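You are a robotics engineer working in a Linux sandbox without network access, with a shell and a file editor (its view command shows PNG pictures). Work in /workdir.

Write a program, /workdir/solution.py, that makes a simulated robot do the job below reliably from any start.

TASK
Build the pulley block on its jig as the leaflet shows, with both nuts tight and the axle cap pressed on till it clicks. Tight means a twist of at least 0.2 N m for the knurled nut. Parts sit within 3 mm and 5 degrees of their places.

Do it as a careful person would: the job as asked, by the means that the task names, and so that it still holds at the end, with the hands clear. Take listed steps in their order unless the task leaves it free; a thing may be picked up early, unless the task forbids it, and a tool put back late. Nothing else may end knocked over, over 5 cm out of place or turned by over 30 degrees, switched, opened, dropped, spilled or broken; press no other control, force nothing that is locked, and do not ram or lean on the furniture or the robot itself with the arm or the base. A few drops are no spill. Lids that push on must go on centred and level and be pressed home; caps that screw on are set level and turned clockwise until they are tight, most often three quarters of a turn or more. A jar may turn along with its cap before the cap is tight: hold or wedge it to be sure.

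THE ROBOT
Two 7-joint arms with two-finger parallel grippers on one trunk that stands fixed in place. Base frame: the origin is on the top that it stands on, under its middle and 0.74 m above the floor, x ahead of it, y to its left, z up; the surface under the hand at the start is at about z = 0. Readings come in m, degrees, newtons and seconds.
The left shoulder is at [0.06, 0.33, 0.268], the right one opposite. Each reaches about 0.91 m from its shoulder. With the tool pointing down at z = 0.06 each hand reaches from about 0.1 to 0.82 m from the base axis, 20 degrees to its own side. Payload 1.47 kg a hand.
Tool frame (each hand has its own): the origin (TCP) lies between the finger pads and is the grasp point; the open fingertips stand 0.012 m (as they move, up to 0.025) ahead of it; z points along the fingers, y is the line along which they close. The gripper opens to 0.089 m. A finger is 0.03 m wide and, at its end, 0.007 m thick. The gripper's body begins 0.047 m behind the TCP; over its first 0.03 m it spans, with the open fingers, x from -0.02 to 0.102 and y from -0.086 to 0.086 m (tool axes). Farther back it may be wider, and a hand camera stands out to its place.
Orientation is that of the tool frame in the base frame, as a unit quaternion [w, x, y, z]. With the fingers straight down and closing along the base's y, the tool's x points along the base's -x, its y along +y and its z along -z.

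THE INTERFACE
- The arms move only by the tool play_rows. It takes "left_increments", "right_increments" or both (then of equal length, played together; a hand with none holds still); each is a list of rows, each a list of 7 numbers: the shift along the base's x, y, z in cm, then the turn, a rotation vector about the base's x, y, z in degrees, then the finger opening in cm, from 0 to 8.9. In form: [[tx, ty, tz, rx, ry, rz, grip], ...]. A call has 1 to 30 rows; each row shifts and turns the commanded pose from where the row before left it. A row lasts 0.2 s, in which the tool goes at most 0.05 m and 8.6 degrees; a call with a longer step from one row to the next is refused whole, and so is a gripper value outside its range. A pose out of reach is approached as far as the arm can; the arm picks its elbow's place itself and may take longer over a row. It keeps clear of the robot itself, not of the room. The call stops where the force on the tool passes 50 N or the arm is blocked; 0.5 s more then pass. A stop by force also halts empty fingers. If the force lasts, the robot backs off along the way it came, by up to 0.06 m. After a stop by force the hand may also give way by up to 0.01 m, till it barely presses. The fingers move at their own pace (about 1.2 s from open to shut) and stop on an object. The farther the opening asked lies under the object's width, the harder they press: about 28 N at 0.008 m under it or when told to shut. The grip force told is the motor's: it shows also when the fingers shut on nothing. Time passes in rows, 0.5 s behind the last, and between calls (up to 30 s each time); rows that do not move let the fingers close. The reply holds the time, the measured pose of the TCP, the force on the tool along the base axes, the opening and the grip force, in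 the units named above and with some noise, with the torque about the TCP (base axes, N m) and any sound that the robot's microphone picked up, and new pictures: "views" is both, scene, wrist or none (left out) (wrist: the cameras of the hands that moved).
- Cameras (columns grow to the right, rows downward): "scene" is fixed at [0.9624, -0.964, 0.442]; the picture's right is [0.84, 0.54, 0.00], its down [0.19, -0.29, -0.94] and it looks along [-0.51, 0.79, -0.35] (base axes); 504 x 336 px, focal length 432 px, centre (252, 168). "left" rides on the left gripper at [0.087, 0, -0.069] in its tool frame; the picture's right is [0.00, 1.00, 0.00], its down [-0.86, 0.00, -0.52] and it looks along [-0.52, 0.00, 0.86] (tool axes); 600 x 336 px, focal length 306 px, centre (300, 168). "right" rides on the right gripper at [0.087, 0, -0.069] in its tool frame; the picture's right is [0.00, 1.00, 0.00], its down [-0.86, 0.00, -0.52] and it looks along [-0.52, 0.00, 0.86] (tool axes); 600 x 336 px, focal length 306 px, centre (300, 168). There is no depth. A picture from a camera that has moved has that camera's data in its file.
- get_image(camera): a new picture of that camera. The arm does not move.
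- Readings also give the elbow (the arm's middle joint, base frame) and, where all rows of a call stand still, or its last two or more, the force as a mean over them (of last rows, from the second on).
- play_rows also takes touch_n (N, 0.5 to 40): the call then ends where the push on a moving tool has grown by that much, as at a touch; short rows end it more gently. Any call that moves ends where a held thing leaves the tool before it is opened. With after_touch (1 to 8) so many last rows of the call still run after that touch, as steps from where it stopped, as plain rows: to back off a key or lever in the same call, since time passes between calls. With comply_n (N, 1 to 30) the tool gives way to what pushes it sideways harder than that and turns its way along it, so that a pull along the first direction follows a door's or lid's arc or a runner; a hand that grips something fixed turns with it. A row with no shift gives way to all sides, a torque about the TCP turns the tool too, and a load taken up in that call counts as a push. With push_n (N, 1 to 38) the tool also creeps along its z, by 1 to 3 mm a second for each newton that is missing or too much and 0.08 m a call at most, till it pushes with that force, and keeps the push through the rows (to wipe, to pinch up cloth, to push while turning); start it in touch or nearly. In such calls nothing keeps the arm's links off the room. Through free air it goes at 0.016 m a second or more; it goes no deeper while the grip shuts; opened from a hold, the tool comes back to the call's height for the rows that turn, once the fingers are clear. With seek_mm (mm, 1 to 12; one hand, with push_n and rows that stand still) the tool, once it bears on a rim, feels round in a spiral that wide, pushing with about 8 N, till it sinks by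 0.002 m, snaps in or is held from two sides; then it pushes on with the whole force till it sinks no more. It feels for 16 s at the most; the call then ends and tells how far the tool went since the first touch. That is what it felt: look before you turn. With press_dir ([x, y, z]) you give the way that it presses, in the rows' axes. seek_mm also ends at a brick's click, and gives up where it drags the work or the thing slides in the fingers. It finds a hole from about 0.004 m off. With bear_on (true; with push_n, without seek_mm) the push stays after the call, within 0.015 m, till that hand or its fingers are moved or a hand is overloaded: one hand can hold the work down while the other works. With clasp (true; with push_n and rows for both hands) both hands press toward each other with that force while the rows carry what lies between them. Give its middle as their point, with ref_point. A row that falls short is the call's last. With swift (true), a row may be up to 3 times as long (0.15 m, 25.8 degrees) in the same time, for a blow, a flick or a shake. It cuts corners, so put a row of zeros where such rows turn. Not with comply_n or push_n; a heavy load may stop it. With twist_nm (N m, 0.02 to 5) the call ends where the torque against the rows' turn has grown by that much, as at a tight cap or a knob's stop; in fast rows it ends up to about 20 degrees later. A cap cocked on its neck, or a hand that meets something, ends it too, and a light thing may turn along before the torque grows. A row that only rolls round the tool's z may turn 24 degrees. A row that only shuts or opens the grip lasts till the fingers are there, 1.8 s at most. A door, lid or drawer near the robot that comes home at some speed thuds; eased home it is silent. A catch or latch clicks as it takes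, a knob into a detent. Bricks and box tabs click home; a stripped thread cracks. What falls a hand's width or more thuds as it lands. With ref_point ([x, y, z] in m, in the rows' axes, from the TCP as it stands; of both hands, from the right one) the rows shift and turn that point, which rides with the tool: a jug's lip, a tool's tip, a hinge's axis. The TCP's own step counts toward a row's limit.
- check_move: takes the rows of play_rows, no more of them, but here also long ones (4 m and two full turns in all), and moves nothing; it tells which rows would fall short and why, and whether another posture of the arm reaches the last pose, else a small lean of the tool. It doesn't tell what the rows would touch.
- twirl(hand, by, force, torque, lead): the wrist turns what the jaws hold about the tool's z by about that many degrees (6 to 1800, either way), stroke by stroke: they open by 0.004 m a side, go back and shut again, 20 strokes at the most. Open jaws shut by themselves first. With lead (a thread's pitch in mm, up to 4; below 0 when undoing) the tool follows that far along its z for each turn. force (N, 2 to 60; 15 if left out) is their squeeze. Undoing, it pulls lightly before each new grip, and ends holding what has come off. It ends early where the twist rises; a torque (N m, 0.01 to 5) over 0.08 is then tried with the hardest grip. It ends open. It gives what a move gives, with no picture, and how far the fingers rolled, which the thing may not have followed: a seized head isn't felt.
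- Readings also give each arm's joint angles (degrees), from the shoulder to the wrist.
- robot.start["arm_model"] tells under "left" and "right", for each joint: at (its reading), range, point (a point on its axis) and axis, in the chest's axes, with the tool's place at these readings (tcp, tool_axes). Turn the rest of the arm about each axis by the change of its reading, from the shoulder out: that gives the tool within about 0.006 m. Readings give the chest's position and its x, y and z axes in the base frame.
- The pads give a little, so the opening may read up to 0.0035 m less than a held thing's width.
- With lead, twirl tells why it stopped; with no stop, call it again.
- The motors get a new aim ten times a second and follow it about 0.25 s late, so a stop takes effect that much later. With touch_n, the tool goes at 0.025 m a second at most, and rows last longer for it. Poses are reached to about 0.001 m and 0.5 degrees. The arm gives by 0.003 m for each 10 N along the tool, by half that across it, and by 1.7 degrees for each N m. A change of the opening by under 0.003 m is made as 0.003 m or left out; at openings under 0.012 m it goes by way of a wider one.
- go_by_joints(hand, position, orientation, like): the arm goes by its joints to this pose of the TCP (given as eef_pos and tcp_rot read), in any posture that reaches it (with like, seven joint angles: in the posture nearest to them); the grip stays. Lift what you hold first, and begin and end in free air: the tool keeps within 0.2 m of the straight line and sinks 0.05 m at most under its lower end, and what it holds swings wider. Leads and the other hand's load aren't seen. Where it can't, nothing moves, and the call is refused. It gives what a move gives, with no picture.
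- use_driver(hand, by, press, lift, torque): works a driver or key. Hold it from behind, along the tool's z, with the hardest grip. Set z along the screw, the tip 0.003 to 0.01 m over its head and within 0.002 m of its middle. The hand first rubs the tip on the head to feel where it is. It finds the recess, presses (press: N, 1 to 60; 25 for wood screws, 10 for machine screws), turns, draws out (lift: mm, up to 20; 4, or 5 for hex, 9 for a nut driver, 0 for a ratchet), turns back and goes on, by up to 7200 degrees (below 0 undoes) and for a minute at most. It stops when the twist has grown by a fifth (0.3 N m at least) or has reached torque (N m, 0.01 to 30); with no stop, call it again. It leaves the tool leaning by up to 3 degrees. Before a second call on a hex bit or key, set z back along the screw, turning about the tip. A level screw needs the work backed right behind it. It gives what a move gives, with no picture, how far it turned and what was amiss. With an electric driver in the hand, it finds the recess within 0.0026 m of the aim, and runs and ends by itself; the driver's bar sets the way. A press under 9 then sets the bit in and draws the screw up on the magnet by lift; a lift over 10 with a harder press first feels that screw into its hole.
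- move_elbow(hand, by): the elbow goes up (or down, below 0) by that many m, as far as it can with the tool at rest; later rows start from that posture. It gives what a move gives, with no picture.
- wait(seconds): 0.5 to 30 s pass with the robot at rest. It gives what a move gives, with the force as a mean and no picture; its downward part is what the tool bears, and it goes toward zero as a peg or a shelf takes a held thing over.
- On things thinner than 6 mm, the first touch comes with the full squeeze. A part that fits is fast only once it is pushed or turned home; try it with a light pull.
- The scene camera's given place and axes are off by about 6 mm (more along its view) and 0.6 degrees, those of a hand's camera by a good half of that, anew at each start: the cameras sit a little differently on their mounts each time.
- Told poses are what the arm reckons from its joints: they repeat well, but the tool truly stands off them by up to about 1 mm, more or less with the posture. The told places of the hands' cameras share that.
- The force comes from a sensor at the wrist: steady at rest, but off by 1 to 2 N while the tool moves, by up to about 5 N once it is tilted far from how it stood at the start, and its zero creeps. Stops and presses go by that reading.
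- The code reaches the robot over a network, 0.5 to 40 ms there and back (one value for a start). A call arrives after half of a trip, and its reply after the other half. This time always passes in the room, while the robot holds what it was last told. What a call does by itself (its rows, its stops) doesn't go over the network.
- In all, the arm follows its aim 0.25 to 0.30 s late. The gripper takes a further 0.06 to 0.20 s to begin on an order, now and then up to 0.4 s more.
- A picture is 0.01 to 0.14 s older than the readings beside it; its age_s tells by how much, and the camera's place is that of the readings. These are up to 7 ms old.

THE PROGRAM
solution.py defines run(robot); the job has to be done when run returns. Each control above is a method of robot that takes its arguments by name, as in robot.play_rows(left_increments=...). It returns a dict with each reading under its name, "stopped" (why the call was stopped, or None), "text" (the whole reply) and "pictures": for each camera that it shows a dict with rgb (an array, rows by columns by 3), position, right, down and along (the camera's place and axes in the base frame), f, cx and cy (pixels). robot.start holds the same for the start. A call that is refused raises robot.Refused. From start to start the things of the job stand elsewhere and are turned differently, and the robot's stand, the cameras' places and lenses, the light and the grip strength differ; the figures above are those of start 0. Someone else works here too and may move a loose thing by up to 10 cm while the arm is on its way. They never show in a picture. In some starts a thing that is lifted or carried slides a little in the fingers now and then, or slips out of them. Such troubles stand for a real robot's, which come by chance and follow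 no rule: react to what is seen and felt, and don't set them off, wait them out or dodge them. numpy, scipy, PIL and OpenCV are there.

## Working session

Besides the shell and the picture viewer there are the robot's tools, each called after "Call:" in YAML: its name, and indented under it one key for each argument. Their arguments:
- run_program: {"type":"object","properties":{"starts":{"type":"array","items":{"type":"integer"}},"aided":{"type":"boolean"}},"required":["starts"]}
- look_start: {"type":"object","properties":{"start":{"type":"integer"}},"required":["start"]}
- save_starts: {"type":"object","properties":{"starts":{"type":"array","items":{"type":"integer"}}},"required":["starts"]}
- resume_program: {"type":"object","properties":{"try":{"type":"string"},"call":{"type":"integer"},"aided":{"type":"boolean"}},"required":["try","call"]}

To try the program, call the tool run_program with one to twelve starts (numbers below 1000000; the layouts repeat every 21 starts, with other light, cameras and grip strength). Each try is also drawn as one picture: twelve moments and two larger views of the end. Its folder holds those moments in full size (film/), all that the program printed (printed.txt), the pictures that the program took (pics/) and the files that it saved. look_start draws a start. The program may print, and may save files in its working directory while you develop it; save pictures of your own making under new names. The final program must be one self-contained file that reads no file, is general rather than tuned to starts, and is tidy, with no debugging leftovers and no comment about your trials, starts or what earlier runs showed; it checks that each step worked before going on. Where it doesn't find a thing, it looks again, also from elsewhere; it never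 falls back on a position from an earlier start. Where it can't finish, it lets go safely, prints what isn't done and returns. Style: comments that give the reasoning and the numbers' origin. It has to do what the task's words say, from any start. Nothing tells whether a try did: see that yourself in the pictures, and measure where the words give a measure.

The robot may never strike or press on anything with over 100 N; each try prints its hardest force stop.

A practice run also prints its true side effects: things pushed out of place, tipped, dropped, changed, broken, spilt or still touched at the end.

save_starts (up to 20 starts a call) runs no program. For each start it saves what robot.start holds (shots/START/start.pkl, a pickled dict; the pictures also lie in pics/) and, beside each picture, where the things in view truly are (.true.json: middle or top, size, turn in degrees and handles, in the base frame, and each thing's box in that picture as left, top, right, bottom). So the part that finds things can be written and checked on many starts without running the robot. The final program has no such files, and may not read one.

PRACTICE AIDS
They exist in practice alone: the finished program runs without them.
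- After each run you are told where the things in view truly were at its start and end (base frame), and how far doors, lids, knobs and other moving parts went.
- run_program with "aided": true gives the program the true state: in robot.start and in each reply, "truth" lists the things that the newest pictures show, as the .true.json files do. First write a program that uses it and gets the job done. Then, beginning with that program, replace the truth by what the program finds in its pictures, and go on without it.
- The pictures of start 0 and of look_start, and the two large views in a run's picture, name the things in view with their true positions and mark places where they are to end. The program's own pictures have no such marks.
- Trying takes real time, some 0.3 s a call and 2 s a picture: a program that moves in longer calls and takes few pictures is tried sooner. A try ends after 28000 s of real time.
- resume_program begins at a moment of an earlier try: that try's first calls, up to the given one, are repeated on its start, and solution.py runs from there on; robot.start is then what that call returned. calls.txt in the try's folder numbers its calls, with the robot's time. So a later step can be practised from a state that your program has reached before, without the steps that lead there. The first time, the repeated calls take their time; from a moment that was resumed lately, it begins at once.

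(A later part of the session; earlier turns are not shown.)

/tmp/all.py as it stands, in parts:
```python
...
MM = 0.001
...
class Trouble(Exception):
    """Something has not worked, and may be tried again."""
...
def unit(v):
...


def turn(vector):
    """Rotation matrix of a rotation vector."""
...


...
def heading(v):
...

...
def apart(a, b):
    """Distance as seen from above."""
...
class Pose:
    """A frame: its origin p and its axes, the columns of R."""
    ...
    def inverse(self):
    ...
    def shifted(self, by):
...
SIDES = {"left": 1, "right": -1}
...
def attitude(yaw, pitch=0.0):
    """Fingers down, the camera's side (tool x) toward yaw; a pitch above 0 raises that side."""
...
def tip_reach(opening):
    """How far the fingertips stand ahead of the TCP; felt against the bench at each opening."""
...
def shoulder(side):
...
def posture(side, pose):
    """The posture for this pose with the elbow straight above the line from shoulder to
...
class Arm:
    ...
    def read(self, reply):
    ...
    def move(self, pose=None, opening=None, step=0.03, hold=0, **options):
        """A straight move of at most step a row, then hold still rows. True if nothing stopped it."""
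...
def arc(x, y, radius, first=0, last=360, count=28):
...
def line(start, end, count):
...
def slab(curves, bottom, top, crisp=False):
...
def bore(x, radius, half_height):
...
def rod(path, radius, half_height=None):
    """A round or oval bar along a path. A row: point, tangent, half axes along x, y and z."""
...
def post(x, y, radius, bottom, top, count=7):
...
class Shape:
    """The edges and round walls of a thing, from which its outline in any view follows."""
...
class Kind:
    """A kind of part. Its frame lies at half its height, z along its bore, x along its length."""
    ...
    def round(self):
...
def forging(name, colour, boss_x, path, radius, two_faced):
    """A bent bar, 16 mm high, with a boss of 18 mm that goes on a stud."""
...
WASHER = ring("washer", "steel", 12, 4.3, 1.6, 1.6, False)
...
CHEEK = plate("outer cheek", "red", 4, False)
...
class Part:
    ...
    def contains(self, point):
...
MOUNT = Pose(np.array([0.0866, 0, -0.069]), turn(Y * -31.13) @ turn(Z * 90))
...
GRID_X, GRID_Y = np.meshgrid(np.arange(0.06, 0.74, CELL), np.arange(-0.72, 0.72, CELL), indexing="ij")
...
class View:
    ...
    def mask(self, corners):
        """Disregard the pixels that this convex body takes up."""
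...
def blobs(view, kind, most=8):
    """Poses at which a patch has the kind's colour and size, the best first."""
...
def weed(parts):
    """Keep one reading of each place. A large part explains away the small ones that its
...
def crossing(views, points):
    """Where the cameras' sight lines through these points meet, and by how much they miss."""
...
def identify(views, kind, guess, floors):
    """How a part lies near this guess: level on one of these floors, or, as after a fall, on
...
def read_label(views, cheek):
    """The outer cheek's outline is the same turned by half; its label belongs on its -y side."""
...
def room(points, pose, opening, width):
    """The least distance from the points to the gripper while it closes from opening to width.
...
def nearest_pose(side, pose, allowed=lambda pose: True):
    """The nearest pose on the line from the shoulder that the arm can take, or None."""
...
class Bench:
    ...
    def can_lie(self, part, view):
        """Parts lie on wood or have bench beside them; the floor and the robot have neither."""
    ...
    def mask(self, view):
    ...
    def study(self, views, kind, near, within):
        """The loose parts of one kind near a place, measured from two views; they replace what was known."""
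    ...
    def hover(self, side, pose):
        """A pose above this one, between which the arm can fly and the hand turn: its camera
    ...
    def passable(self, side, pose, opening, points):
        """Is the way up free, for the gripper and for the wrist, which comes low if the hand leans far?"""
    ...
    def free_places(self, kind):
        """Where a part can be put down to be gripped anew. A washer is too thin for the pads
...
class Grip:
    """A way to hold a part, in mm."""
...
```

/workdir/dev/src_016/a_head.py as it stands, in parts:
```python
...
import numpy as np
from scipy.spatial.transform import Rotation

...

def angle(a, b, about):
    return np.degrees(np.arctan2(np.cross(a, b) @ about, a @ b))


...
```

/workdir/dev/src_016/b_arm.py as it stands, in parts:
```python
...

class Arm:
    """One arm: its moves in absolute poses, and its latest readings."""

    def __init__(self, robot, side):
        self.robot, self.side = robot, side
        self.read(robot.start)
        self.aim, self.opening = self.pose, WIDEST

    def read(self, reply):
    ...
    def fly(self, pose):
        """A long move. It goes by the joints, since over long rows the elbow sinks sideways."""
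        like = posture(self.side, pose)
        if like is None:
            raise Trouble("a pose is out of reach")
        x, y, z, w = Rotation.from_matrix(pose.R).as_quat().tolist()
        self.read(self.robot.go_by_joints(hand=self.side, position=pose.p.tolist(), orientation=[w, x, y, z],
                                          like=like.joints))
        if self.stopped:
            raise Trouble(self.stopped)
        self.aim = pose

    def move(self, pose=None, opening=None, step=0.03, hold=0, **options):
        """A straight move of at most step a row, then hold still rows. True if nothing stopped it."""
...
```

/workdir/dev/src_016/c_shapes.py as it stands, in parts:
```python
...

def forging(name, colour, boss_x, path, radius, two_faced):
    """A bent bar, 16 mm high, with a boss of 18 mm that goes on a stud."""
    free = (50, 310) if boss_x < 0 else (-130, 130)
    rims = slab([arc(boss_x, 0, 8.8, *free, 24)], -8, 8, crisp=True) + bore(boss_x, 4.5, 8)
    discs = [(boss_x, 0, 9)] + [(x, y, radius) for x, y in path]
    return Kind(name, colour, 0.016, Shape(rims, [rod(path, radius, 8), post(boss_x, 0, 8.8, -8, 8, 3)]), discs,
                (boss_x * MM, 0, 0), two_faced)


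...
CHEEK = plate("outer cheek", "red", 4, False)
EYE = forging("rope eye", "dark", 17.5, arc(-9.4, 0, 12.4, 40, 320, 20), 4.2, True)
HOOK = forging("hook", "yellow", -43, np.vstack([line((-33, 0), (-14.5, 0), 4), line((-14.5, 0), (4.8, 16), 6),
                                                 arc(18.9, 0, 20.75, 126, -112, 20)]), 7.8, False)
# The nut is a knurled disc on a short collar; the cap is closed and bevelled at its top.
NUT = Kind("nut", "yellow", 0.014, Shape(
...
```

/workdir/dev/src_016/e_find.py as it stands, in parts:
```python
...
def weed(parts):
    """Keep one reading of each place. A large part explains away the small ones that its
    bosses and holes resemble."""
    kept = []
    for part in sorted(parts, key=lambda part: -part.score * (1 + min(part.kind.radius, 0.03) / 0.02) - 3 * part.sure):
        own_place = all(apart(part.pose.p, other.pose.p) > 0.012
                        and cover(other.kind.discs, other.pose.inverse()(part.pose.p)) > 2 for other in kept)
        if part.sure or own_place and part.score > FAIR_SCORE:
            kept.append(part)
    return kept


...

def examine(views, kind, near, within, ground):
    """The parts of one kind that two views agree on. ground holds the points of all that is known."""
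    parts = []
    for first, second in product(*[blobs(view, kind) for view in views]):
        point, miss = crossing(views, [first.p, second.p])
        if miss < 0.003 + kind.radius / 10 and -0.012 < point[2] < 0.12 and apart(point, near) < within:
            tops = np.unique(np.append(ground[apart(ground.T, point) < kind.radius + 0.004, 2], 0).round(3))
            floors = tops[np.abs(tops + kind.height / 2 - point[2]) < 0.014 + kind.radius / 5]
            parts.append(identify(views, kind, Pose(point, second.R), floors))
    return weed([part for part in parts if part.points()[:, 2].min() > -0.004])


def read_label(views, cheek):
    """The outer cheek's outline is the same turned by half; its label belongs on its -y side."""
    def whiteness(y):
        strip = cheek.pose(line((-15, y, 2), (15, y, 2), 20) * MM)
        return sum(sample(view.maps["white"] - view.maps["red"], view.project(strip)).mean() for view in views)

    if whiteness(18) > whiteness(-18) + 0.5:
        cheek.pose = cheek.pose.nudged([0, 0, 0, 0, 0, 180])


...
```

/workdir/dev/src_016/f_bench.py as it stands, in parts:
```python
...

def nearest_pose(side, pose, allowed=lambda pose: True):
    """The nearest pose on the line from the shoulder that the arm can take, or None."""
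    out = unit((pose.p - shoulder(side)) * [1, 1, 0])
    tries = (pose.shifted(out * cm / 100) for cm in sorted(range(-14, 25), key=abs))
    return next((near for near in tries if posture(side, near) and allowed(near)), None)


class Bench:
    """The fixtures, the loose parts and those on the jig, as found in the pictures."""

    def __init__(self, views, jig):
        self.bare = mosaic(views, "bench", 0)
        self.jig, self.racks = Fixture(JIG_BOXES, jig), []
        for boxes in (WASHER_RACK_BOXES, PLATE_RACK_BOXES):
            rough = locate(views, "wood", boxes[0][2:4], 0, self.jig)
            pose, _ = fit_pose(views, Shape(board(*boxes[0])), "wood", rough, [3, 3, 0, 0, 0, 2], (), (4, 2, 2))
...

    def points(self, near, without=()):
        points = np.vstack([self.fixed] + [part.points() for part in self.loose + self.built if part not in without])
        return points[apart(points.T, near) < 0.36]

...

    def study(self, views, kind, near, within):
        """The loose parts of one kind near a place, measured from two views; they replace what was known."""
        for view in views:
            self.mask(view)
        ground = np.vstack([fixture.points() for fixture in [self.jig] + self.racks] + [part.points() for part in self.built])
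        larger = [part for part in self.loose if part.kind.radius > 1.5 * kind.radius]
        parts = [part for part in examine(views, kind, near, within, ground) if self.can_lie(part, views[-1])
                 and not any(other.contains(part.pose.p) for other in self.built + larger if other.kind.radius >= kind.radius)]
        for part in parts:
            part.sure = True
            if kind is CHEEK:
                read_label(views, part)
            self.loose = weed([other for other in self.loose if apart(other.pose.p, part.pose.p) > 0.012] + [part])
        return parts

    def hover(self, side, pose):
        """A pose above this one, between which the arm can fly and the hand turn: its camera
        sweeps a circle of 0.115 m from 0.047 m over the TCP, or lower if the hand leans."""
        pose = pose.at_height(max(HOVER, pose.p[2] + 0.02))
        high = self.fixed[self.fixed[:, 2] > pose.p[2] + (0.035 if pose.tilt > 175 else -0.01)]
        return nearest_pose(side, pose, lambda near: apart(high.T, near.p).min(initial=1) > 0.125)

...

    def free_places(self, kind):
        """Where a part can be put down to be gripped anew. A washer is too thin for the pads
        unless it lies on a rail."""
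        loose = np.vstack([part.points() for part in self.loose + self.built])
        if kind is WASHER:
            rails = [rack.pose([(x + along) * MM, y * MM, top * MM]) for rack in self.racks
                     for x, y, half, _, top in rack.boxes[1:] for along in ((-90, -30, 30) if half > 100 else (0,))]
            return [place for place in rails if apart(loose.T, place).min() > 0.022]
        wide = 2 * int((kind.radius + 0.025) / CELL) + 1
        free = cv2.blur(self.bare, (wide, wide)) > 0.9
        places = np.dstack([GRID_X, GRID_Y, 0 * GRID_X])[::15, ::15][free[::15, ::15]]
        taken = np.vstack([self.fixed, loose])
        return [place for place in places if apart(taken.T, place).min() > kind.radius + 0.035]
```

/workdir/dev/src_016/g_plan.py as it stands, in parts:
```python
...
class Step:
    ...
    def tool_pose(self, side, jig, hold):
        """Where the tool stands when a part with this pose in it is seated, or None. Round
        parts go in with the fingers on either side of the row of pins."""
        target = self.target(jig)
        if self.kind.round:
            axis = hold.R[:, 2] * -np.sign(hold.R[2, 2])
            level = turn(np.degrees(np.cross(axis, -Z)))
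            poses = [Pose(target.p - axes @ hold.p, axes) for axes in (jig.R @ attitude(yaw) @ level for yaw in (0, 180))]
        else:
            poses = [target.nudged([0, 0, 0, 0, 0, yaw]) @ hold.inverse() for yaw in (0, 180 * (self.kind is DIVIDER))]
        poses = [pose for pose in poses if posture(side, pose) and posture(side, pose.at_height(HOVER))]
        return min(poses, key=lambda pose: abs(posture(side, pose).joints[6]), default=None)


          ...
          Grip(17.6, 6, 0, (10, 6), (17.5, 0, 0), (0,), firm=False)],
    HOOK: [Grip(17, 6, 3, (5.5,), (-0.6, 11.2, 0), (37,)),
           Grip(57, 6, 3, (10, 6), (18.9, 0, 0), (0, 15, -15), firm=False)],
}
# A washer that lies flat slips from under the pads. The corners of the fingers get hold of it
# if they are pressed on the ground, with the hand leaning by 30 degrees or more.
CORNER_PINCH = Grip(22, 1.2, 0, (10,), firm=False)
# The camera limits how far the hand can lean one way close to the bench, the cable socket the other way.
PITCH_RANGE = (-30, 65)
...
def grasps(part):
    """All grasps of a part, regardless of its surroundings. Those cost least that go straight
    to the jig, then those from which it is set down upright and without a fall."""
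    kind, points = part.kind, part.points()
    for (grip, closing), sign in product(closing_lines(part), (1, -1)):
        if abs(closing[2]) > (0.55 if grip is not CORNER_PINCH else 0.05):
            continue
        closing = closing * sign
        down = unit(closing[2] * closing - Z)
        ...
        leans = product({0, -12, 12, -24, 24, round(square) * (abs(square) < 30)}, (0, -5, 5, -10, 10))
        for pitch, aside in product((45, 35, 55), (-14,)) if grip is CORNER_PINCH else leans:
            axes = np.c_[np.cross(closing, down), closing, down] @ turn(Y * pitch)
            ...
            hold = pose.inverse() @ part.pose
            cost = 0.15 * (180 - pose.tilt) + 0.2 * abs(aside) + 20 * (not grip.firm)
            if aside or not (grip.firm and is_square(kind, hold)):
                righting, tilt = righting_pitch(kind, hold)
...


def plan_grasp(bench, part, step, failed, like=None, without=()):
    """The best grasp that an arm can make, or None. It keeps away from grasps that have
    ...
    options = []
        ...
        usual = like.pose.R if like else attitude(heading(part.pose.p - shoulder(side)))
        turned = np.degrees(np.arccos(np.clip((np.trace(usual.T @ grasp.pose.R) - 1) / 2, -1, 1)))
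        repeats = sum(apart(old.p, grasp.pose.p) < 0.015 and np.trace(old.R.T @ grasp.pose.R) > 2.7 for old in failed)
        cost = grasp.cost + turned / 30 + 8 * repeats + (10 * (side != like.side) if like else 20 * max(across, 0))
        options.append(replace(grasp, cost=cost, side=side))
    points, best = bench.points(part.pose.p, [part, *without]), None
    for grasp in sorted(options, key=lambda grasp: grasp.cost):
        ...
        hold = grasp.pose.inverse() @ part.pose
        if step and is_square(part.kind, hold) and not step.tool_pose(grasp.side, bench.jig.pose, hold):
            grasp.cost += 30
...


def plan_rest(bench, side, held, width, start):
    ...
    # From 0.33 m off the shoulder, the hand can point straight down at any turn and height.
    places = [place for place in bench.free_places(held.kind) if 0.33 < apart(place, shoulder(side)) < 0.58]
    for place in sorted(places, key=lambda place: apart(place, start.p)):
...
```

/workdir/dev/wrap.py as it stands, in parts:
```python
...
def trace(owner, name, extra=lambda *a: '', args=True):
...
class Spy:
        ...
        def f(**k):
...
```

Call:
run_program:
  starts: [8,15,16,17,18,20]
  aided: true

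```text
start 8: the program ran to its end; ended at 371 s after 261 calls; force stops 0; side effects: none; picture: runs/019_start8/film.png
truly, at the start (base frame, m): bronze bush middle [0.56, -0.003, 0.008], turned -43.0 degrees; iron sheave middle [0.422, 0.522, 0.007], turned 56.0 degrees; steel spacer middle [0.636, 0.228, 0.008], turned -16.0 degrees; steel spacer middle [0.436, 0.439, 0.008], turned -38.0 degrees; divider plate middle [0.534, -0.22, 0.02], turned 88.0 degrees; bronze bush middle [0.286, 0.217, 0.008], turned -144.0 degrees; iron sheave middle [0.228, 0.373, 0.007], turned -23.0 degrees; load hook middle [0.517, -0.433, 0.008], turned -145.0 degrees; rope eye middle [0.381, -0.389, 0.008], turned 107.0 degrees; divider plate middle [0.445, -0.22, 0.02], turned 91.0 degrees; bronze bush middle [0.431, 0.258, 0.008], turned 14.0 degrees; iron sheave middle [0.513, 0.459, 0.007], turned -132.0 degrees; steel spacer middle [0.591, 0.081, 0.008], turned -117.0 degrees; steel spacer middle [0.35, 0.297, 0.008], turned 39.0 degrees; outer cheek middle [0.356, -0.22, 0.02], turned 90.0 degrees; flat washer middle [0.376, -0.084, 0.016], turned 86.0 degrees
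truly, at the end (base frame, m): bronze bush middle [0.56, -0.003, 0.008], turned -43.0 degrees; iron sheave middle [0.422, 0.522, 0.007], turned 56.0 degrees; steel spacer middle [0.636, 0.228, 0.008], turned -16.0 degrees; divider plate middle [0.484, -0.597, 0.002], turned -32.0 degrees; bronze bush middle [0.286, 0.217, 0.008], turned -144.0 degrees; iron sheave middle [0.228, 0.373, 0.007], turned -23.0 degrees; load hook middle [0.517, -0.433, 0.008], turned -145.0 degrees; rope eye middle [0.381, -0.389, 0.008], turned 107.0 degrees; divider plate middle [0.445, -0.22, 0.02], turned 91.0 degrees; bronze bush middle [0.431, 0.258, 0.008], turned 14.0 degrees; iron sheave middle [0.513, 0.459, 0.007], turned -132.0 degrees; steel spacer middle [0.591, 0.081, 0.008], turned -117.0 degrees; steel spacer middle [0.35, 0.297, 0.008], turned 39.0 degrees; outer cheek middle [0.356, -0.22, 0.02], turned 90.0 degrees; flat washer middle [0.376, -0.084, 0.016], turned 86.0 degrees; flat washer middle [0.381, -0.03, 0.016], turned 86.0 degrees
t 370.9 calls 261 pics 46

start 15: the program ran to its end; ended at 369 s after 261 calls; force stops 0; side effects: none; picture: runs/019_start15/film.png
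truly, at the start (base frame, m): bronze bush middle [0.355, 0.054, 0.008], turned 97.0 degrees; iron sheave middle [0.51, 0.334, 0.007], turned 115.0 degrees; steel spacer middle [0.434, 0.428, 0.008], turned -55.0 degrees; steel spacer middle [0.571, 0.0, 0.008], turned -91.0 degrees; divider plate middle [0.534, -0.22, 0.02], turned 88.0 degrees; bronze bush middle [0.605, 0.078, 0.008], turned -152.0 degrees; iron sheave middle [0.519, 0.463, 0.007], turned -162.0 degrees; load hook middle [0.507, -0.394, 0.008], turned -123.0 degrees; rope eye middle [0.622, -0.17, 0.008], turned -14.0 degrees; divider plate middle [0.435, -0.204, 0.02], turned 88.0 degrees; bronze bush middle [0.381, 0.452, 0.008], turned 85.0 degrees; iron sheave middle [0.268, 0.336, 0.007], turned -20.0 degrees; steel spacer middle [0.558, 0.069, 0.008], turned 159.0 degrees; steel spacer middle [0.631, 0.211, 0.008], turned -149.0 degrees; outer cheek middle [0.356, -0.236, 0.02], turned 91.0 degrees; flat washer middle [0.383, -0.085, 0.016], turned 90.0 degrees
truly, at the end (base frame, m): bronze bush middle [0.355, 0.054, 0.008], turned 97.0 degrees; iron sheave middle [0.51, 0.334, 0.007], turned 115.0 degrees; steel spacer middle [0.434, 0.428, 0.008], turned -55.0 degrees; steel spacer middle [0.571, 0.0, 0.008], turned -91.0 degrees; divider plate middle [0.441, -0.575, 0.002], turned -32.0 degrees; bronze bush middle [0.605, 0.078, 0.008], turned -152.0 degrees; iron sheave middle [0.519, 0.463, 0.007], turned -162.0 degrees; load hook middle [0.507, -0.394, 0.008], turned -123.0 degrees; rope eye middle [0.622, -0.17, 0.008], turned -14.0 degrees; divider plate middle [0.435, -0.204, 0.02], turned 88.0 degrees; bronze bush middle [0.381, 0.452, 0.008], turned 85.0 degrees; iron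 sheave middle [0.268, 0.336, 0.007], turned -20.0 degrees; steel spacer middle [0.558, 0.069, 0.008], turned 159.0 degrees; steel spacer middle [0.631, 0.211, 0.008], turned -149.0 degrees; outer cheek middle [0.356, -0.236, 0.02], turned 91.0 degrees; flat washer middle [0.383, -0.085, 0.016], turned 90.0 degrees
t 369.3 calls 261 pics 46

start 16: the program ran to its end; ended at 369 s after 258 calls; force stops 0; side effects: none; picture: runs/019_start16/film.png
truly, at the start (base frame, m): bronze bush middle [0.544, 0.08, 0.008], turned -158.0 degrees; iron sheave middle [0.312, 0.26, 0.007], turned -161.0 degrees; steel spacer middle [0.615, 0.063, 0.008], turned 49.0 degrees; steel spacer middle [0.331, 0.118, 0.008], turned -9.0 degrees; divider plate middle [0.522, -0.236, 0.02], turned 88.0 degrees; bronze bush middle [0.38, 0.218, 0.008], turned 78.0 degrees; iron sheave middle [0.442, 0.466, 0.007], turned -159.0 degrees; load hook middle [0.563, -0.418, 0.008], turned 72.0 degrees; rope eye middle [0.398, -0.347, 0.008], turned 35.0 degrees; divider plate middle [0.445, -0.22, 0.02], turned 91.0 degrees; bronze bush middle [0.577, 0.259, 0.008], turned -128.0 degrees; iron sheave middle [0.462, 0.388, 0.007], turned 91.0 degrees; steel spacer middle [0.389, 0.367, 0.008], turned 166.0 degrees; steel spacer middle [0.633, 0.221, 0.008], turned -38.0 degrees; outer cheek middle [0.356, -0.22, 0.02], turned 90.0 degrees; flat washer middle [0.383, -0.085, 0.016], turned 90.0 degrees
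truly, at the end (base frame, m): bronze bush middle [0.544, 0.08, 0.008], turned -158.0 degrees; iron sheave middle [0.312, 0.26, 0.007], turned -161.0 degrees; steel spacer middle [0.615, 0.063, 0.008], turned 49.0 degrees; steel spacer middle [0.331, 0.118, 0.008], turned -9.0 degrees; divider plate middle [0.522, -0.236, 0.02], turned 88.0 degrees; bronze bush middle [0.38, 0.218, 0.008], turned 78.0 degrees; iron sheave middle [0.442, 0.466, 0.007], turned -159.0 degrees; load hook middle [0.563, -0.418, 0.008], turned 72.0 degrees; rope eye middle [0.398, -0.347, 0.008], turned 35.0 degrees; divider plate middle [0.485, -0.6, 0.002], turned -33.0 degrees; bronze bush middle [0.577, 0.259, 0.008], turned -128.0 degrees; iron sheave middle [0.462, 0.388, 0.007], turned 91.0 degrees; steel spacer middle [0.389, 0.367, 0.008], turned 166.0 degrees; steel spacer middle [0.633, 0.221, 0.008], turned -38.0 degrees; outer cheek middle [0.356, -0.22, 0.02], turned 90.0 degrees; flat washer middle [0.378, -0.026, 0.016], turned 87.0 degrees
t 368.7 calls 258 pics 46

start 17: the program ran to its end; ended at 370 s after 262 calls; force stops 0; side effects: none; picture: runs/019_start17/film.png
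truly, at the start (base frame, m): bronze bush middle [0.417, 0.037, 0.008], turned 69.0 degrees; iron sheave middle [0.352, 0.089, 0.007], turned -156.0 degrees; steel spacer middle [0.508, 0.496, 0.008], turned 159.0 degrees; steel spacer middle [0.574, 0.193, 0.008], turned -85.0 degrees; divider plate middle [0.53, -0.235, 0.02], turned 84.0 degrees; bronze bush middle [0.635, 0.189, 0.008], turned -50.0 degrees; iron sheave middle [0.337, 0.394, 0.007], turned 176.0 degrees; load hook middle [0.482, -0.383, 0.008], turned 102.0 degrees; rope eye middle [0.231, -0.257, 0.008], turned -140.0 degrees; divider plate middle [0.445, -0.22, 0.02], turned 91.0 degrees; bronze bush middle [0.558, 0.485, 0.008], turned 169.0 degrees; iron sheave middle [0.36, 0.498, 0.007], turned -16.0 degrees; steel spacer middle [0.39, 0.209, 0.008], turned 107.0 degrees; steel spacer middle [0.477, 0.381, 0.008], turned -79.0 degrees; outer cheek middle [0.368, -0.205, 0.02], turned 92.0 degrees; flat washer middle [0.384, -0.081, 0.016], turned 89.0 degrees
truly, at the end (base frame, m): bronze bush middle [0.417, 0.037, 0.008], turned 69.0 degrees; iron sheave middle [0.352, 0.089, 0.007], turned -156.0 degrees; steel spacer middle [0.574, 0.193, 0.008], turned -85.0 degrees; divider plate middle [0.53, -0.235, 0.02], turned 84.0 degrees; bronze bush middle [0.635, 0.189, 0.008], turned -50.0 degrees; iron sheave middle [0.337, 0.394, 0.007], turned 176.0 degrees; load hook middle [0.482, -0.383, 0.008], turned 102.0 degrees; rope eye middle [0.231, -0.257, 0.008], turned -140.0 degrees; divider plate middle [0.445, -0.22, 0.02], turned 91.0 degrees; bronze bush middle [0.558, 0.485, 0.008], turned 169.0 degrees; iron sheave middle [0.36, 0.498, 0.007], turned -16.0 degrees; steel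 spacer middle [0.39, 0.209, 0.008], turned 107.0 degrees; steel spacer middle [0.477, 0.381, 0.008], turned -79.0 degrees; outer cheek middle [0.481, -0.599, 0.002], turned -34.0 degrees; flat washer middle [0.384, -0.081, 0.016], turned 89.0 degrees; flat washer middle [0.383, -0.025, 0.016], turned 90.0 degrees
t 370.1 calls 262 pics 46

start 18: the program ran to its end; ended at 369 s after 261 calls; force stops 0; side effects: none; picture: runs/019_start18/film.png
truly, at the start (base frame, m): bronze bush middle [0.3, 0.283, 0.008], turned 46.0 degrees; iron sheave middle [0.402, 0.412, 0.007], turned 20.0 degrees; steel spacer middle [0.385, 0.147, 0.008], turned 147.0 degrees; steel spacer middle [0.394, 0.063, 0.008], turned 154.0 degrees; divider plate middle [0.534, -0.22, 0.02], turned 88.0 degrees; bronze bush middle [0.607, 0.287, 0.008], turned -117.0 degrees; iron sheave middle [0.48, 0.299, 0.007], turned 95.0 degrees; load hook middle [0.56, -0.37, 0.008], turned -160.0 degrees; rope eye middle [0.406, -0.35, 0.008], turned 69.0 degrees; divider plate middle [0.445, -0.22, 0.02], turned 91.0 degrees; bronze bush middle [0.618, 0.374, 0.008], turned -78.0 degrees; iron sheave middle [0.614, 0.218, 0.007], turned -19.0 degrees; steel spacer middle [0.603, 0.136, 0.008], turned 81.0 degrees; steel spacer middle [0.578, 0.336, 0.008], turned 64.0 degrees; outer cheek middle [0.368, -0.208, 0.02], turned 90.0 degrees; flat washer middle [0.383, -0.085, 0.016], turned 90.0 degrees
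truly, at the end (base frame, m): bronze bush middle [0.3, 0.283, 0.008], turned 46.0 degrees; iron sheave middle [0.402, 0.412, 0.007], turned 20.0 degrees; steel spacer middle [0.385, 0.147, 0.008], turned 147.0 degrees; steel spacer middle [0.394, 0.063, 0.008], turned 154.0 degrees; divider plate middle [0.416, -0.544, 0.002], turned -33.0 degrees; bronze bush middle [0.607, 0.287, 0.008], turned -117.0 degrees; iron sheave middle [0.48, 0.299, 0.007], turned 95.0 degrees; load hook middle [0.56, -0.37, 0.008], turned -160.0 degrees; rope eye middle [0.406, -0.35, 0.008], turned 69.0 degrees; divider plate middle [0.445, -0.22, 0.02], turned 91.0 degrees; bronze bush middle [0.618, 0.374, 0.008], turned -78.0 degrees; iron sheave middle [0.614, 0.218, 0.007], turned -19.0 degrees; steel spacer middle [0.603, 0.136, 0.008], turned 81.0 degrees; steel spacer middle [0.578, 0.336, 0.008], turned 64.0 degrees; outer cheek middle [0.368, -0.208, 0.02], turned 90.0 degrees; flat washer middle [0.39, -0.045, 0.006], turned 87.0 degrees
t 369.1 calls 261 pics 46

start 20: the program ran to its end; ended at 366 s after 261 calls; force stops 0; side effects: none; picture: runs/019_start20/film.png
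truly, at the start (base frame, m): bronze bush middle [0.583, -0.035, 0.008], turned 46.0 degrees; iron sheave middle [0.59, 0.204, 0.007], turned 139.0 degrees; steel spacer middle [0.497, 0.395, 0.008], turned -44.0 degrees; steel spacer middle [0.643, 0.074, 0.008], turned -180.0 degrees; divider plate middle [0.529, -0.205, 0.02], turned 90.0 degrees; bronze bush middle [0.394, 0.234, 0.008], turned 145.0 degrees; iron sheave middle [0.299, 0.402, 0.007], turned 98.0 degrees; load hook middle [0.432, -0.382, 0.008], turned 146.0 degrees; rope eye middle [0.221, -0.262, 0.008], turned -111.0 degrees; divider plate middle [0.445, -0.22, 0.02], turned 91.0 degrees; bronze bush middle [0.376, 0.437, 0.008], turned 81.0 degrees; iron sheave middle [0.582, 0.469, 0.007], turned 44.0 degrees; steel spacer middle [0.641, 0.347, 0.008], turned 87.0 degrees; steel spacer middle [0.51, 0.248, 0.008], turned 115.0 degrees; outer cheek middle [0.356, -0.22, 0.02], turned 90.0 degrees; flat washer middle [0.376, -0.068, 0.006], turned 85.0 degrees
truly, at the end (base frame, m): bronze bush middle [0.583, -0.035, 0.008], turned 46.0 degrees; iron sheave middle [0.59, 0.204, 0.007], turned 139.0 degrees; steel spacer middle [0.643, 0.074, 0.008], turned -180.0 degrees; divider plate middle [0.529, -0.205, 0.02], turned 90.0 degrees; bronze bush middle [0.394, 0.234, 0.008], turned 145.0 degrees; iron sheave middle [0.299, 0.402, 0.007], turned 98.0 degrees; load hook middle [0.432, -0.382, 0.008], turned 146.0 degrees; rope eye middle [0.221, -0.262, 0.008], turned -111.0 degrees; divider plate middle [0.458, -0.601, 0.002], turned -35.0 degrees; iron sheave middle [0.582, 0.469, 0.007], turned 44.0 degrees; steel spacer middle [0.641, 0.347, 0.008], turned 87.0 degrees; steel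 spacer middle [0.51, 0.248, 0.008], turned 115.0 degrees; outer cheek middle [0.356, -0.22, 0.02], turned 90.0 degrees; flat washer middle [0.376, -0.068, 0.006], turned 85.0 degrees; flat washer middle [0.39, -0.027, 0.016], turned 88.0 degrees; knurled nut middle [0.613, -0.1, 0.007], turned 23.0 degrees
t 365.9 calls 261 pics 46
```

```bash
cd /workdir; cat runs/019_*/res.txt | sort | sed 's/mode=//' | cut -c1-130
```

```text
divider direct ask=0.0 push=0 tip=0.4 fz=-0.1 w=58.0 w2=58.0 ok=True t=[(0, [0.02, 0.023])]
divider direct ask=0.0 push=0 tip=0.4 fz=0.1 w=58.0 w2=58.0 ok=True t=[(0, [0.019, 0.022])]
divider direct ask=0.0 push=0 tip=0.4 fz=0.1 w=58.0 w2=58.0 ok=True t=[(0, [0.02, 0.023])]
divider direct ask=0.0 push=0 tip=0.5 fz=0.1 w=58.0 w2=58.0 ok=True t=[(0, [0.02, 0.023])]
divider direct ask=0.0 push=0 tip=0.5 fz=0.3 w=58.0 w2=58.0 ok=True t=[(0, [0.02, 0.023])]
divider direct ask=0.0 push=0 tip=0.6 fz=-0.1 w=58.0 w2=58.0 ok=True t=[(0, [0.02, 0.023])]
divider direct ask=0.0 push=0 tip=0.7 fz=-0.1 w=58.0 w2=58.0 ok=True t=[(0, [0.02, 0.023])]
divider direct ask=0.0 push=0 tip=0.7 fz=0.0 w=58.0 w2=58.0 ok=True t=[(1, [0.019, 0.023])]
divider direct ask=0.0 push=0 tip=0.7 fz=0.1 w=58.0 w2=58.0 ok=True t=[(0, [0.02, 0.023])]
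divider direct ask=0.0 push=0 tip=0.9 fz=0.6 w=58.0 w2=58.0 ok=True t=[(0, [0.02, 0.023])]
divider direct ask=0.0 push=2 tip=0.4 fz=2.1 w=58.0 w2=58.0 ok=True t=[(0, [0.019, 0.022])]
divider direct ask=0.0 push=2 tip=0.4 fz=2.4 w=58.0 w2=58.0 ok=True t=[(0, [0.019, 0.023])]
divider direct ask=0.0 push=2 tip=0.4 fz=2.7 w=58.0 w2=58.0 ok=True t=[(0, [0.019, 0.023])]
divider direct ask=0.0 push=2 tip=0.5 fz=0.8 w=58.0 w2=58.0 ok=True t=[(0, [0.019, 0.022])]
divider direct ask=0.0 push=2 tip=0.5 fz=2.9 w=58.0 w2=58.0 ok=True t=[(0, [0.019, 0.022])]
divider direct ask=0.0 push=2 tip=0.7 fz=2.1 w=58.0 w2=58.0 ok=True t=[(0, [0.019, 0.023])]
divider direct ask=0.0 push=2 tip=0.8 fz=0.8 w=58.0 w2=58.0 ok=True t=[(0, [0.02, 0.023])]
divider direct ask=0.0 push=2 tip=0.8 fz=1.0 w=58.0 w2=58.0 ok=True t=[(0, [0.02, 0.023])]
divider direct ask=0.0 push=2 tip=0.8 fz=1.2 w=58.0 w2=58.0 ok=True t=[(0, [0.02, 0.023])]
divider direct ask=0.0 push=2 tip=0.8 fz=1.7 w=58.0 w2=58.0 ok=True t=[(0, [0.019, 0.023])]
divider direct ask=54.0 push=0 tip=0.4 fz=0.3 w=58.0 w2=58.0 ok=True t=[(0, [0.02, 0.023])]
divider direct ask=54.0 push=0 tip=0.5 fz=0.3 w=58.0 w2=58.0 ok=True t=[(0, [0.02, 0.023])]
divider direct ask=54.0 push=0 tip=0.6 fz=0.0 w=58.0 w2=58.0 ok=True t=[(0, [0.019, 0.022])]
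divider direct ask=54.0 push=0 tip=0.6 fz=0.1 w=58.0 w2=58.0 ok=True t=[(0, [0.02, 0.023])]
divider direct ask=54.0 push=0 tip=0.7 fz=-0.2 w=58.0 w2=58.0 ok=True t=[(0, [0.02, 0.023])]
divider direct ask=54.0 push=0 tip=0.7 fz=-0.3 w=58.0 w2=58.0 ok=True t=[(0, [0.02, 0.023])]
divider direct ask=54.0 push=0 tip=0.7 fz=-0.3 w=58.0 w2=58.0 ok=True t=[(0, [0.02, 0.023])]
divider direct ask=54.0 push=0 tip=0.8 fz=0.4 w=58.0 w2=58.0 ok=True t=[(0, [0.02, 0.023])]
divider direct ask=54.0 push=0 tip=0.9 fz=-0.2 w=58.0 w2=58.0 ok=True t=[(0, [0.02, 0.023])]
divider direct ask=54.0 push=0 tip=1.0 fz=0.2 w=58.0 w2=58.0 ok=True t=[(1, [0.019, 0.023])]
divider direct ask=54.0 push=2 tip=0.2 fz=2.5 w=58.0 w2=58.0 ok=True t=[(0, [0.02, 0.023])]
divider direct ask=54.0 push=2 tip=0.4 fz=2.2 w=58.0 w2=58.0 ok=True t=[(0, [0.019, 0.022])]
divider direct ask=54.0 push=2 tip=0.4 fz=2.5 w=58.0 w2=58.0 ok=True t=[(0, [0.019, 0.023])]
divider direct ask=54.0 push=2 tip=0.4 fz=2.6 w=58.0 w2=58.0 ok=True t=[(0, [0.019, 0.022])]
divider direct ask=54.0 push=2 tip=0.5 fz=2.3 w=58.0 w2=58.0 ok=True t=[(0, [0.019, 0.023])]
divider direct ask=54.0 push=2 tip=0.5 fz=2.6 w=58.0 w2=58.0 ok=True t=[(0, [0.019, 0.022])]
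divider direct ask=54.0 push=2 tip=0.5 fz=2.9 w=58.0 w2=58.0 ok=True t=[(0, [0.019, 0.022])]
divider direct ask=54.0 push=2 tip=0.6 fz=3.0 w=58.0 w2=58.0 ok=True t=[(0, [0.019, 0.022])]
divider direct ask=54.0 push=2 tip=0.8 fz=0.8 w=58.0 w2=58.0 ok=True t=[(0, [0.02, 0.023])]
divider direct ask=54.0 push=2 tip=0.8 fz=3.2 w=58.0 w2=58.0 ok=True t=[(0, [0.019, 0.022])]
divider drag push=3 f=[ 0.9 -1.   2.8] moved=5.5 st=None
divider drag push=3 f=[ 1.5 -0.1  2.3] moved=10.0 st=None
divider drag push=3 f=[-1.2 -2.   3.3] moved=10.9 st=None
divider drag push=3 f=[-1.3 -0.6  3.1] moved=9.2 st=None
divider drag push=3 f=[0.9 0.4 1.7] moved=10.4 st=None
divider drag push=8 f=[-2.   1.8  9.1] moved=18.4 st=None
divider drag push=8 f=[-2.7  0.9  7.1] moved=17.6 st=None
divider drag push=8 f=[-3.2  1.   7.6] moved=18.2 st=None
divider drag push=8 f=[0.5 2.6 8. ] moved=15.4 st=None
divider drag push=8 f=[2.7 2.2 8.2] moved=15.0 st=None
divider end ask=0.0 push=0 tip=3.6 fz=-0.4 w=0.0 w2=0.0 ok=False t=[(0, [0.0, 0.003])]
divider end ask=0.0 push=0 tip=4.1 fz=-0.1 w=0.0 w2=0.0 ok=True t=[(0, [0.0, 0.003])]
divider end ask=0.0 push=0 tip=4.2 fz=-0.1 w=0.0 w2=0.0 ok=True t=[(0, [0.0, 0.003])]
divider end ask=0.0 push=0 tip=4.4 fz=0.1 w=0.0 w2=0.0 ok=True t=[(0, [0.0, 0.003])]
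divider end ask=0.0 push=0 tip=4.5 fz=-0.5 w=0.0 w2=0.0 ok=True t=[(0, [0.0, 0.003])]
divider pitch pitch=15 fz=0.9 w=58.0 w2=58.0 ok=True t=[(0, [0.019, 0.023])]
divider pitch pitch=15 fz=2.3 w=58.0 w2=58.0 ok=True t=[(0, [0.02, 0.023])]
divider pitch pitch=15 fz=2.8 w=58.0 w2=58.0 ok=True t=[(0, [0.019, 0.023])]
divider pitch pitch=15 fz=3.0 w=58.0 w2=58.0 ok=True t=[(0, [0.019, 0.022])]
divider pitch pitch=15 fz=4.0 w=58.0 w2=58.0 ok=True t=[(0, [0.018, 0.022])]
divider pitch pitch=30 fz=2.0 w=58.0 w2=58.0 ok=True t=[(0, [0.019, 0.022])]
divider pitch pitch=30 fz=2.4 w=58.0 w2=58.0 ok=True t=[(0, [0.02, 0.023])]
divider pitch pitch=30 fz=2.8 w=58.0 w2=58.0 ok=True t=[(0, [0.019, 0.023])]
divider pitch pitch=30 fz=2.8 w=58.0 w2=58.0 ok=True t=[(0, [0.02, 0.023])]
divider pitch pitch=30 fz=2.8 w=58.0 w2=58.0 ok=True t=[(0, [0.02, 0.023])]
divider pitch pitch=50 fz=2.5 w=58.0 w2=58.0 ok=True t=[(0, [0.018, 0.022])]
divider pitch pitch=50 fz=2.7 w=58.0 w2=58.0 ok=True t=[(0, [0.019, 0.022])]
divider pitch pitch=50 fz=3.0 w=58.0 w2=58.0 ok=True t=[(0, [0.019, 0.022])]
divider pitch pitch=50 fz=3.1 w=58.0 w2=58.0 ok=True t=[(0, [0.019, 0.023])]
divider pitch pitch=50 fz=3.3 w=58.0 w2=58.0 ok=True t=[(0, [0.019, 0.022])]
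outer cheek direct ask=0.0 push=0 tip=1.0 fz=0.3 w=58.0 w2=58.0 ok=True t=[(0, [0.02, 0.025])]
outer cheek direct ask=0.0 push=0 tip=1.0 fz=1.0 w=58.0 w2=58.0 ok=True t=[(0, [0.02, 0.024])]
outer cheek direct ask=0.0 push=2 tip=0.8 fz=3.1 w=58.0 w2=58.0 ok=True t=[(0, [0.02, 0.024])]
outer cheek direct ask=0.0 push=2 tip=0.9 fz=4.3 w=58.0 w2=58.0 ok=True t=[(0, [0.019, 0.024])]
outer cheek direct ask=54.0 push=0 tip=1.0 fz=0.6 w=58.0 w2=58.0 ok=True t=[(0, [0.02, 0.024])]
outer cheek direct ask=54.0 push=0 tip=1.5 fz=0.0 w=58.0 w2=58.0 ok=True t=[(0, [0.02, 0.024])]
outer cheek direct ask=54.0 push=2 tip=0.7 fz=1.1 w=58.0 w2=58.0 ok=True t=[(0, [0.02, 0.024])]
outer cheek direct ask=54.0 push=2 tip=0.7 fz=3.0 w=58.0 w2=58.0 ok=True t=[(0, [0.019, 0.023])]
outer cheek drag push=3 f=[ 2.7 -0.1  2.7] moved=17.4 st=None
outer cheek drag push=8 f=[ 0.  -0.8  6.5] moved=19.5 st=None
outer cheek end ask=0.0 push=0 tip=5.0 fz=-0.2 w=0.0 w2=0.0 ok=True t=[(0, [0.0, 0.004])]
outer cheek pitch pitch=15 fz=1.1 w=58.0 w2=58.0 ok=True t=[(0, [0.02, 0.024])]
outer cheek pitch pitch=30 fz=1.4 w=58.0 w2=58.0 ok=True t=[(0, [0.02, 0.024])]
outer cheek pitch pitch=50 fz=3.2 w=58.0 w2=58.0 ok=True t=[(0, [0.019, 0.023])]
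```

```bash
cd /workdir; cp -r src dev/src_019; python - <<'E'
import re
def sub(f, a, b, n=1):
    s=open(f).read(); assert s.count(a)>=1, (f,a); assert n!=1 or s.count(a)==1, (f,a,s.count(a)); open(f,'w').write(s.replace(a,b))
def between(f, start, end, new):
    s=open(f).read(); i=s.index(start); j=s.index(end,i+1) if end else len(s); open(f,'w').write(s[:i]+new+s[j:])
open('dev/ed.py','w').write('''
import os; os.chdir('/workdir/src')
A,B,C,D,E,F,G,H = sorted(f for f in os.listdir('.') if f.endswith('.py'))
def sub(f, a, b):
    s=open(f).read(); assert s.count(a)==1, (f,a,s.count(a)); open(f,'w').write(s.replace(a,b))
def between(f, start, end, new):
    s=open(f).read(); assert s.count(start)==1,(f,start,s.count(start)); i=s.index(start); j=s.index(end,i+1) if end else len(s); open(f,'w').write(s[:i]+new+s[j:])
''')
E
cd dev; python - <<'EOF'
from ed import *
sub(A,'''def angle(a, b, about):
    return np.degrees(np.arctan2(np.cross(a, b) @ about, a @ b))
''','''def angle(a, b, about=None):
    """From a to b; it has a sign if an axis is given."""
    normal = np.cross(a, b)
    return np.degrees(np.arctan2(np.linalg.norm(normal) if about is None else normal @ about, a @ b))


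def swing(a, b):
    """The shortest turn from one direction to another."""
    return turn(unit(np.cross(a, b)) * angle(a, b))
''')
# nearest_pose moves to the arms
s=open(F).read(); i=s.index('def nearest_pose'); j=s.index('class Bench'); blk=s[i:j]; open(F,'w').write(s[:i]+s[j:])
sub(B,'class Arm:',blk+'class Arm:')
sub(B,'''        """A long move. It goes by the joints, since over long rows the elbow sinks sideways."""
        like = posture(self.side, pose)
''','''        """A long move. It goes by the joints, since over long rows the elbow sinks sideways.
        A hand that changes its lean by 60 degrees dips by 33 mm, so it then goes by a higher pose."""
        if angle(self.aim.R[:, 2], pose.R[:, 2]) > 35:
            middle, lean = (self.aim.p + pose.p) / 2 + Z * 0.06, self.aim.R[:, 2] + pose.R[:, 2]
            ways = [nearest_pose(self.side, Pose(middle, swing(axes[:, 2], lean) @ axes)) for axes in (pose.R, self.aim.R)]
            if any(ways):
                self.go_by_joints(ways[0] or ways[1])
        self.go_by_joints(pose)

    def go_by_joints(self, pose):
        like = posture(self.side, pose)
''')
between(C,'def forging(','BUSH = ','''def forging(name, colour, boss_x, paths, radius, half_height, two_faced):
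    """A bent bar, 16 mm high, with a boss of 18 mm that goes on a stud."""
    free = (50, 310) if boss_x < 0 else (-130, 130)
    rims = slab([arc(boss_x, 0, 8.8, *free, 24)], -8, 8, crisp=True) + bore(boss_x, 4.4, 8)
    rods = [rod(path, radius, half_height) for path in paths] + [post(boss_x, 0, 8.8, -8, 8, 3)]
    discs = [(boss_x, 0, 9)] + [(x, y, radius) for x, y in np.vstack(paths)]
    return Kind(name, colour, 0.016, Shape(rims, rods), discs, (boss_x * MM, 0, 0), two_faced)


''')
between(C,'EYE = forging','# The nut is','''EYE = forging("rope eye", "dark", 17.5, [arc(-9.4, 0, 12.6, 40, 320, 20)], 4.5, 8.4, True)
HOOK = forging("hook", "yellow", -43, [line((-31, 0), (-16, 0), 4), line((-11.5, 2.4), (5.7, 16.2), 6),
                                       arc(18.9, 0, 20.9, 129, -125, 24)], 7.75, 7.75, False)
''')
# finding
sub(E,'''    """Keep one reading of each place. A large part explains away the small ones that its
    bosses and holes resemble."""''','''    """Keep one reading of each place. A large part explains away the small ones that its bosses
    and holes resemble. A washer off its rail seems up to 30 mm away when seen from elsewhere."""''')
sub(E,'''apart(part.pose.p, other.pose.p) > 0.012
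''','''apart(part.pose.p, other.pose.p) > (0.03 if part.kind is other.kind is WASHER else 0.012)
''')
between(E,'def examine(','def read_label','''def sightings(views, kind):
    """Rough poses of what two views agree may be a part of this kind."""
    guesses = []
    for first, second in product(*[blobs(view, kind) for view in views]):
        point, miss = crossing(views, [first.p, second.p])
        if miss < 0.003 + kind.radius / 10 and -0.012 < point[2] < 0.12:
            guesses.append(Pose(point, second.R))
    return guesses


def examine(views, kind, guesses, ground):
    """The parts that are truly there. ground holds the points of all that they may lie on."""
    parts = []
    for guess in guesses:
        tops = np.unique(np.append(ground[apart(ground.T, guess.p) < kind.radius + 0.004, 2], 0).round(3))
        floors = tops[np.abs(tops + kind.height / 2 - guess.p[2]) < 0.014 + kind.radius / 5]
        parts.append(identify(views, kind, guess, floors))
    return weed([part for part in parts if part.points()[:, 2].min() > -0.004])


''')
between(F,'    def study(','    def hover(','''    def study(self, views, kind, near, within, expected=None):
        """The loose parts of one kind near a place, measured from two views; they replace what was
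        known. The expected pose is tried even if the part's colour does not stand out there."""
        for view in views:
            self.mask(view)
        guesses = [guess for guess in sightings(views, kind) if apart(guess.p, near) < within]
        larger = [part for part in self.loose if part.kind.radius > 1.5 * kind.radius]
        ground = np.vstack([thing.points() for thing in [self.jig] + self.racks + self.built + larger])
        parts = [part for part in examine(views, kind, guesses + [expected] * bool(expected), ground)
                 if self.can_lie(part, views[-1])
                 and not any(other.contains(part.pose.p) for other in self.built + larger if other.kind.radius >= kind.radius)]
        for part in parts:
            part.sure = True
            if kind is CHEEK:
                read_label(views, part)
            self.loose = weed([other for other in self.loose if apart(other.pose.p, part.pose.p) > 0.012] + [part])
        return parts

    def in_sight(self, tool, point):
        """Will the camera have this point well inside its picture, with nothing tall in between?"""
        camera = tool @ MOUNT
        right, down, ahead = camera.inverse()(point)
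        tall = np.vstack(self.tall)
        gap = min(np.linalg.norm(tall - on_line, axis=1).min() for on_line in line(point, camera.p, 16))
        return abs(right) < 0.85 * ahead and abs(down) < 0.47 * ahead and gap > 0.012

''')
between(F,'    def free_places(',None,'''    def is_inside(self, place, margin):
        """Is there bench beyond this place on every side?"""
        near_x, near_y = np.abs(GRID_X - place[0]) < 0.1, np.abs(GRID_Y - place[1]) < 0.1
        xs, ys = GRID_X[(self.bare > 0.9) & near_y], GRID_Y[(self.bare > 0.9) & near_x]
        return all((sign * (seen - at) > margin).sum() > 100 for (seen, at), sign in product(zip((xs, ys), place), (1, -1)))

'''+open(F).read()[open(F).read().index('    def free_places('):])
# planning
sub(G,'''            axis = hold.R[:, 2] * -np.sign(hold.R[2, 2])
            level = turn(np.degrees(np.cross(axis, -Z)))
''','''            level = swing(hold.R[:, 2] * np.sign(hold.R[2, 2]), Z)
''')
sub(G,"(-0.6, 11.2, 0), (37,))","(-0.6, 11.2, 0), (34.5,))")
between(G,'# A washer that lies flat','# The camera limits','''# A washer that lies flat slips from under the pads. The corners of the fingers get hold of it if
# they rest on the ground; the farther the hand leans, the lower the pads come.
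CORNER_PINCH = Grip(22, 1.6, 1.2, (9,), firm=False)
''')
sub(G,"product((45, 35, 55), (-14,))","product((60, 55, 50, 40), (-15,))")
sub(G,'''            cost = 0.15 * (180 - pose.tilt) + 0.2 * abs(aside) + 20 * (not grip.firm)
''','''            lean = 10 + 0.5 * (60 - pitch) if grip is CORNER_PINCH else 0.15 * (180 - pose.tilt)
            boss_hidden = (hold.R @ kind.hole)[0] < 0       # behind the fingers, as the camera sees it
            cost = lean + 0.2 * abs(aside) + 20 * (not grip.firm) + 8 * boss_hidden
''')
sub(G,"def plan_grasp(bench, part, step, failed, like=None, without=()):","def plan_grasp(bench, part, step, failed, like=None):")
sub(G,"bench.points(part.pose.p, [part, *without]), None","bench.points(part.pose.p, part), None")
sub(G,"if step and is_square","if is_square")
sub(F,"def points(self, near, without=()):","def points(self, near, without=None):")
sub(F,"if part not in without]","if part is not without]")
between(G,'    places = [place for place in bench.free_places',None,'''    places = [place for place in bench.free_places(held.kind) if any(0.33 < apart(place, shoulder(arm)) < 0.58 for arm in SIDES)]
    for place in sorted(places, key=lambda place: apart(place, start.p)):
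        points = bench.points(place)
        for change in sorted(range(-180, 180, 15), key=abs):
            axes = attitude(heading(start.R[:, 0]) + change, pitch)
            pose = Pose(place - axes @ held.pose.p * [1, 1, 0] + Z * height, axes)
            if (posture(side, pose) and room(points, pose.shifted(Z * MM), width + 0.012, width) > 0.003
                    and bench.passable(side, pose, width + 0.012, points)):
                return pose
    raise Trouble(f"there is no free place for the {held.kind.name}")


def plan_drag(bench, part, failed):
    """For a part that the jaws do not get at: the arm, the pose in which its shut fingertips rest
    on the part, and the shift that takes it farthest from all that stands round it."""
    own, points = part.points(), bench.points(part.pose.p, part)
    around = points[points[:, 2] > own[:, 2].min() + 0.002]
    footprint = cKDTree(own[:, :2])

    def crowding(shift):
        return sum(np.exp(-footprint.query((around - share * shift)[:, :2])[0] / 0.015).sum() for share in (0.3, 0.6, 1))

    shifts = [turn(Z * toward) @ X * 0.045 for toward in range(0, 360, 30)]
    shifts = sorted((shift for shift in shifts if bench.is_inside(part.pose.p + shift, 0.03)), key=crowding)
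    spots = sorted(part.pose(np.array(part.kind.discs) * [MM, MM, 0]), key=lambda spot: apart(spot, part.pose.p))
    for shift, pitch, spot, yaw in product(shifts[:5], (0, -24, 24), spots[::2], range(0, 360, 30)):
        side, axes = "left" if spot[1] > 0 else "right", attitude(heading(shift) + yaw, pitch)
        top = own[apart(own.T, spot) < 0.016, 2].max()
        pose = Pose(np.append(spot[:2], top) - axes @ [-0.015 * np.sign(pitch), 0, tip_reach(0)], axes)
        if any(is_like(old, pose) for old in failed):
            continue
        way = [pose.shifted(share * shift) for share in (0, 0.5, 1)]
        if (all(posture(side, at) and room(points, at, 0, 0) > MM for at in way)
                and all(bench.passable(side, at, 0, points) for at in way[::2])):
            return side, pose, shift
    raise Trouble(f"the {part.kind.name} lies where the fingers do not get at it")
''')
sub(G,"repeats = sum(apart(old.p, grasp.pose.p) < 0.015 and np.trace(old.R.T @ grasp.pose.R) > 2.7 for old in failed)","repeats = sum(is_like(old, grasp.pose) for old in failed)")
sub(G,"        turned = np.degrees(np.arccos(np.clip((np.trace(usual.T @ grasp.pose.R) - 1) / 2, -1, 1)))\n","")
sub(G,"grasp.cost + turned / 30","grasp.cost + turned(usual, grasp.pose.R) / 30")
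sub(G,"def plan_grasp(",'''def is_like(one, other):
    return apart(one.p, other.p) < 0.015 and turned(one.R, other.R) < 32


def plan_grasp(''')
sub(A,"def angle(",'''def turned(start, end):
    """The size of that turn."""
    return np.degrees(np.arccos(np.clip((np.trace(start.T @ end) - 1) / 2, -1, 1)))


def angle(''')
sub(A,"from scipy.spatial.transform","from scipy.spatial import cKDTree\nfrom scipy.spatial.transform")
EOF
```

```text
(no output)
```

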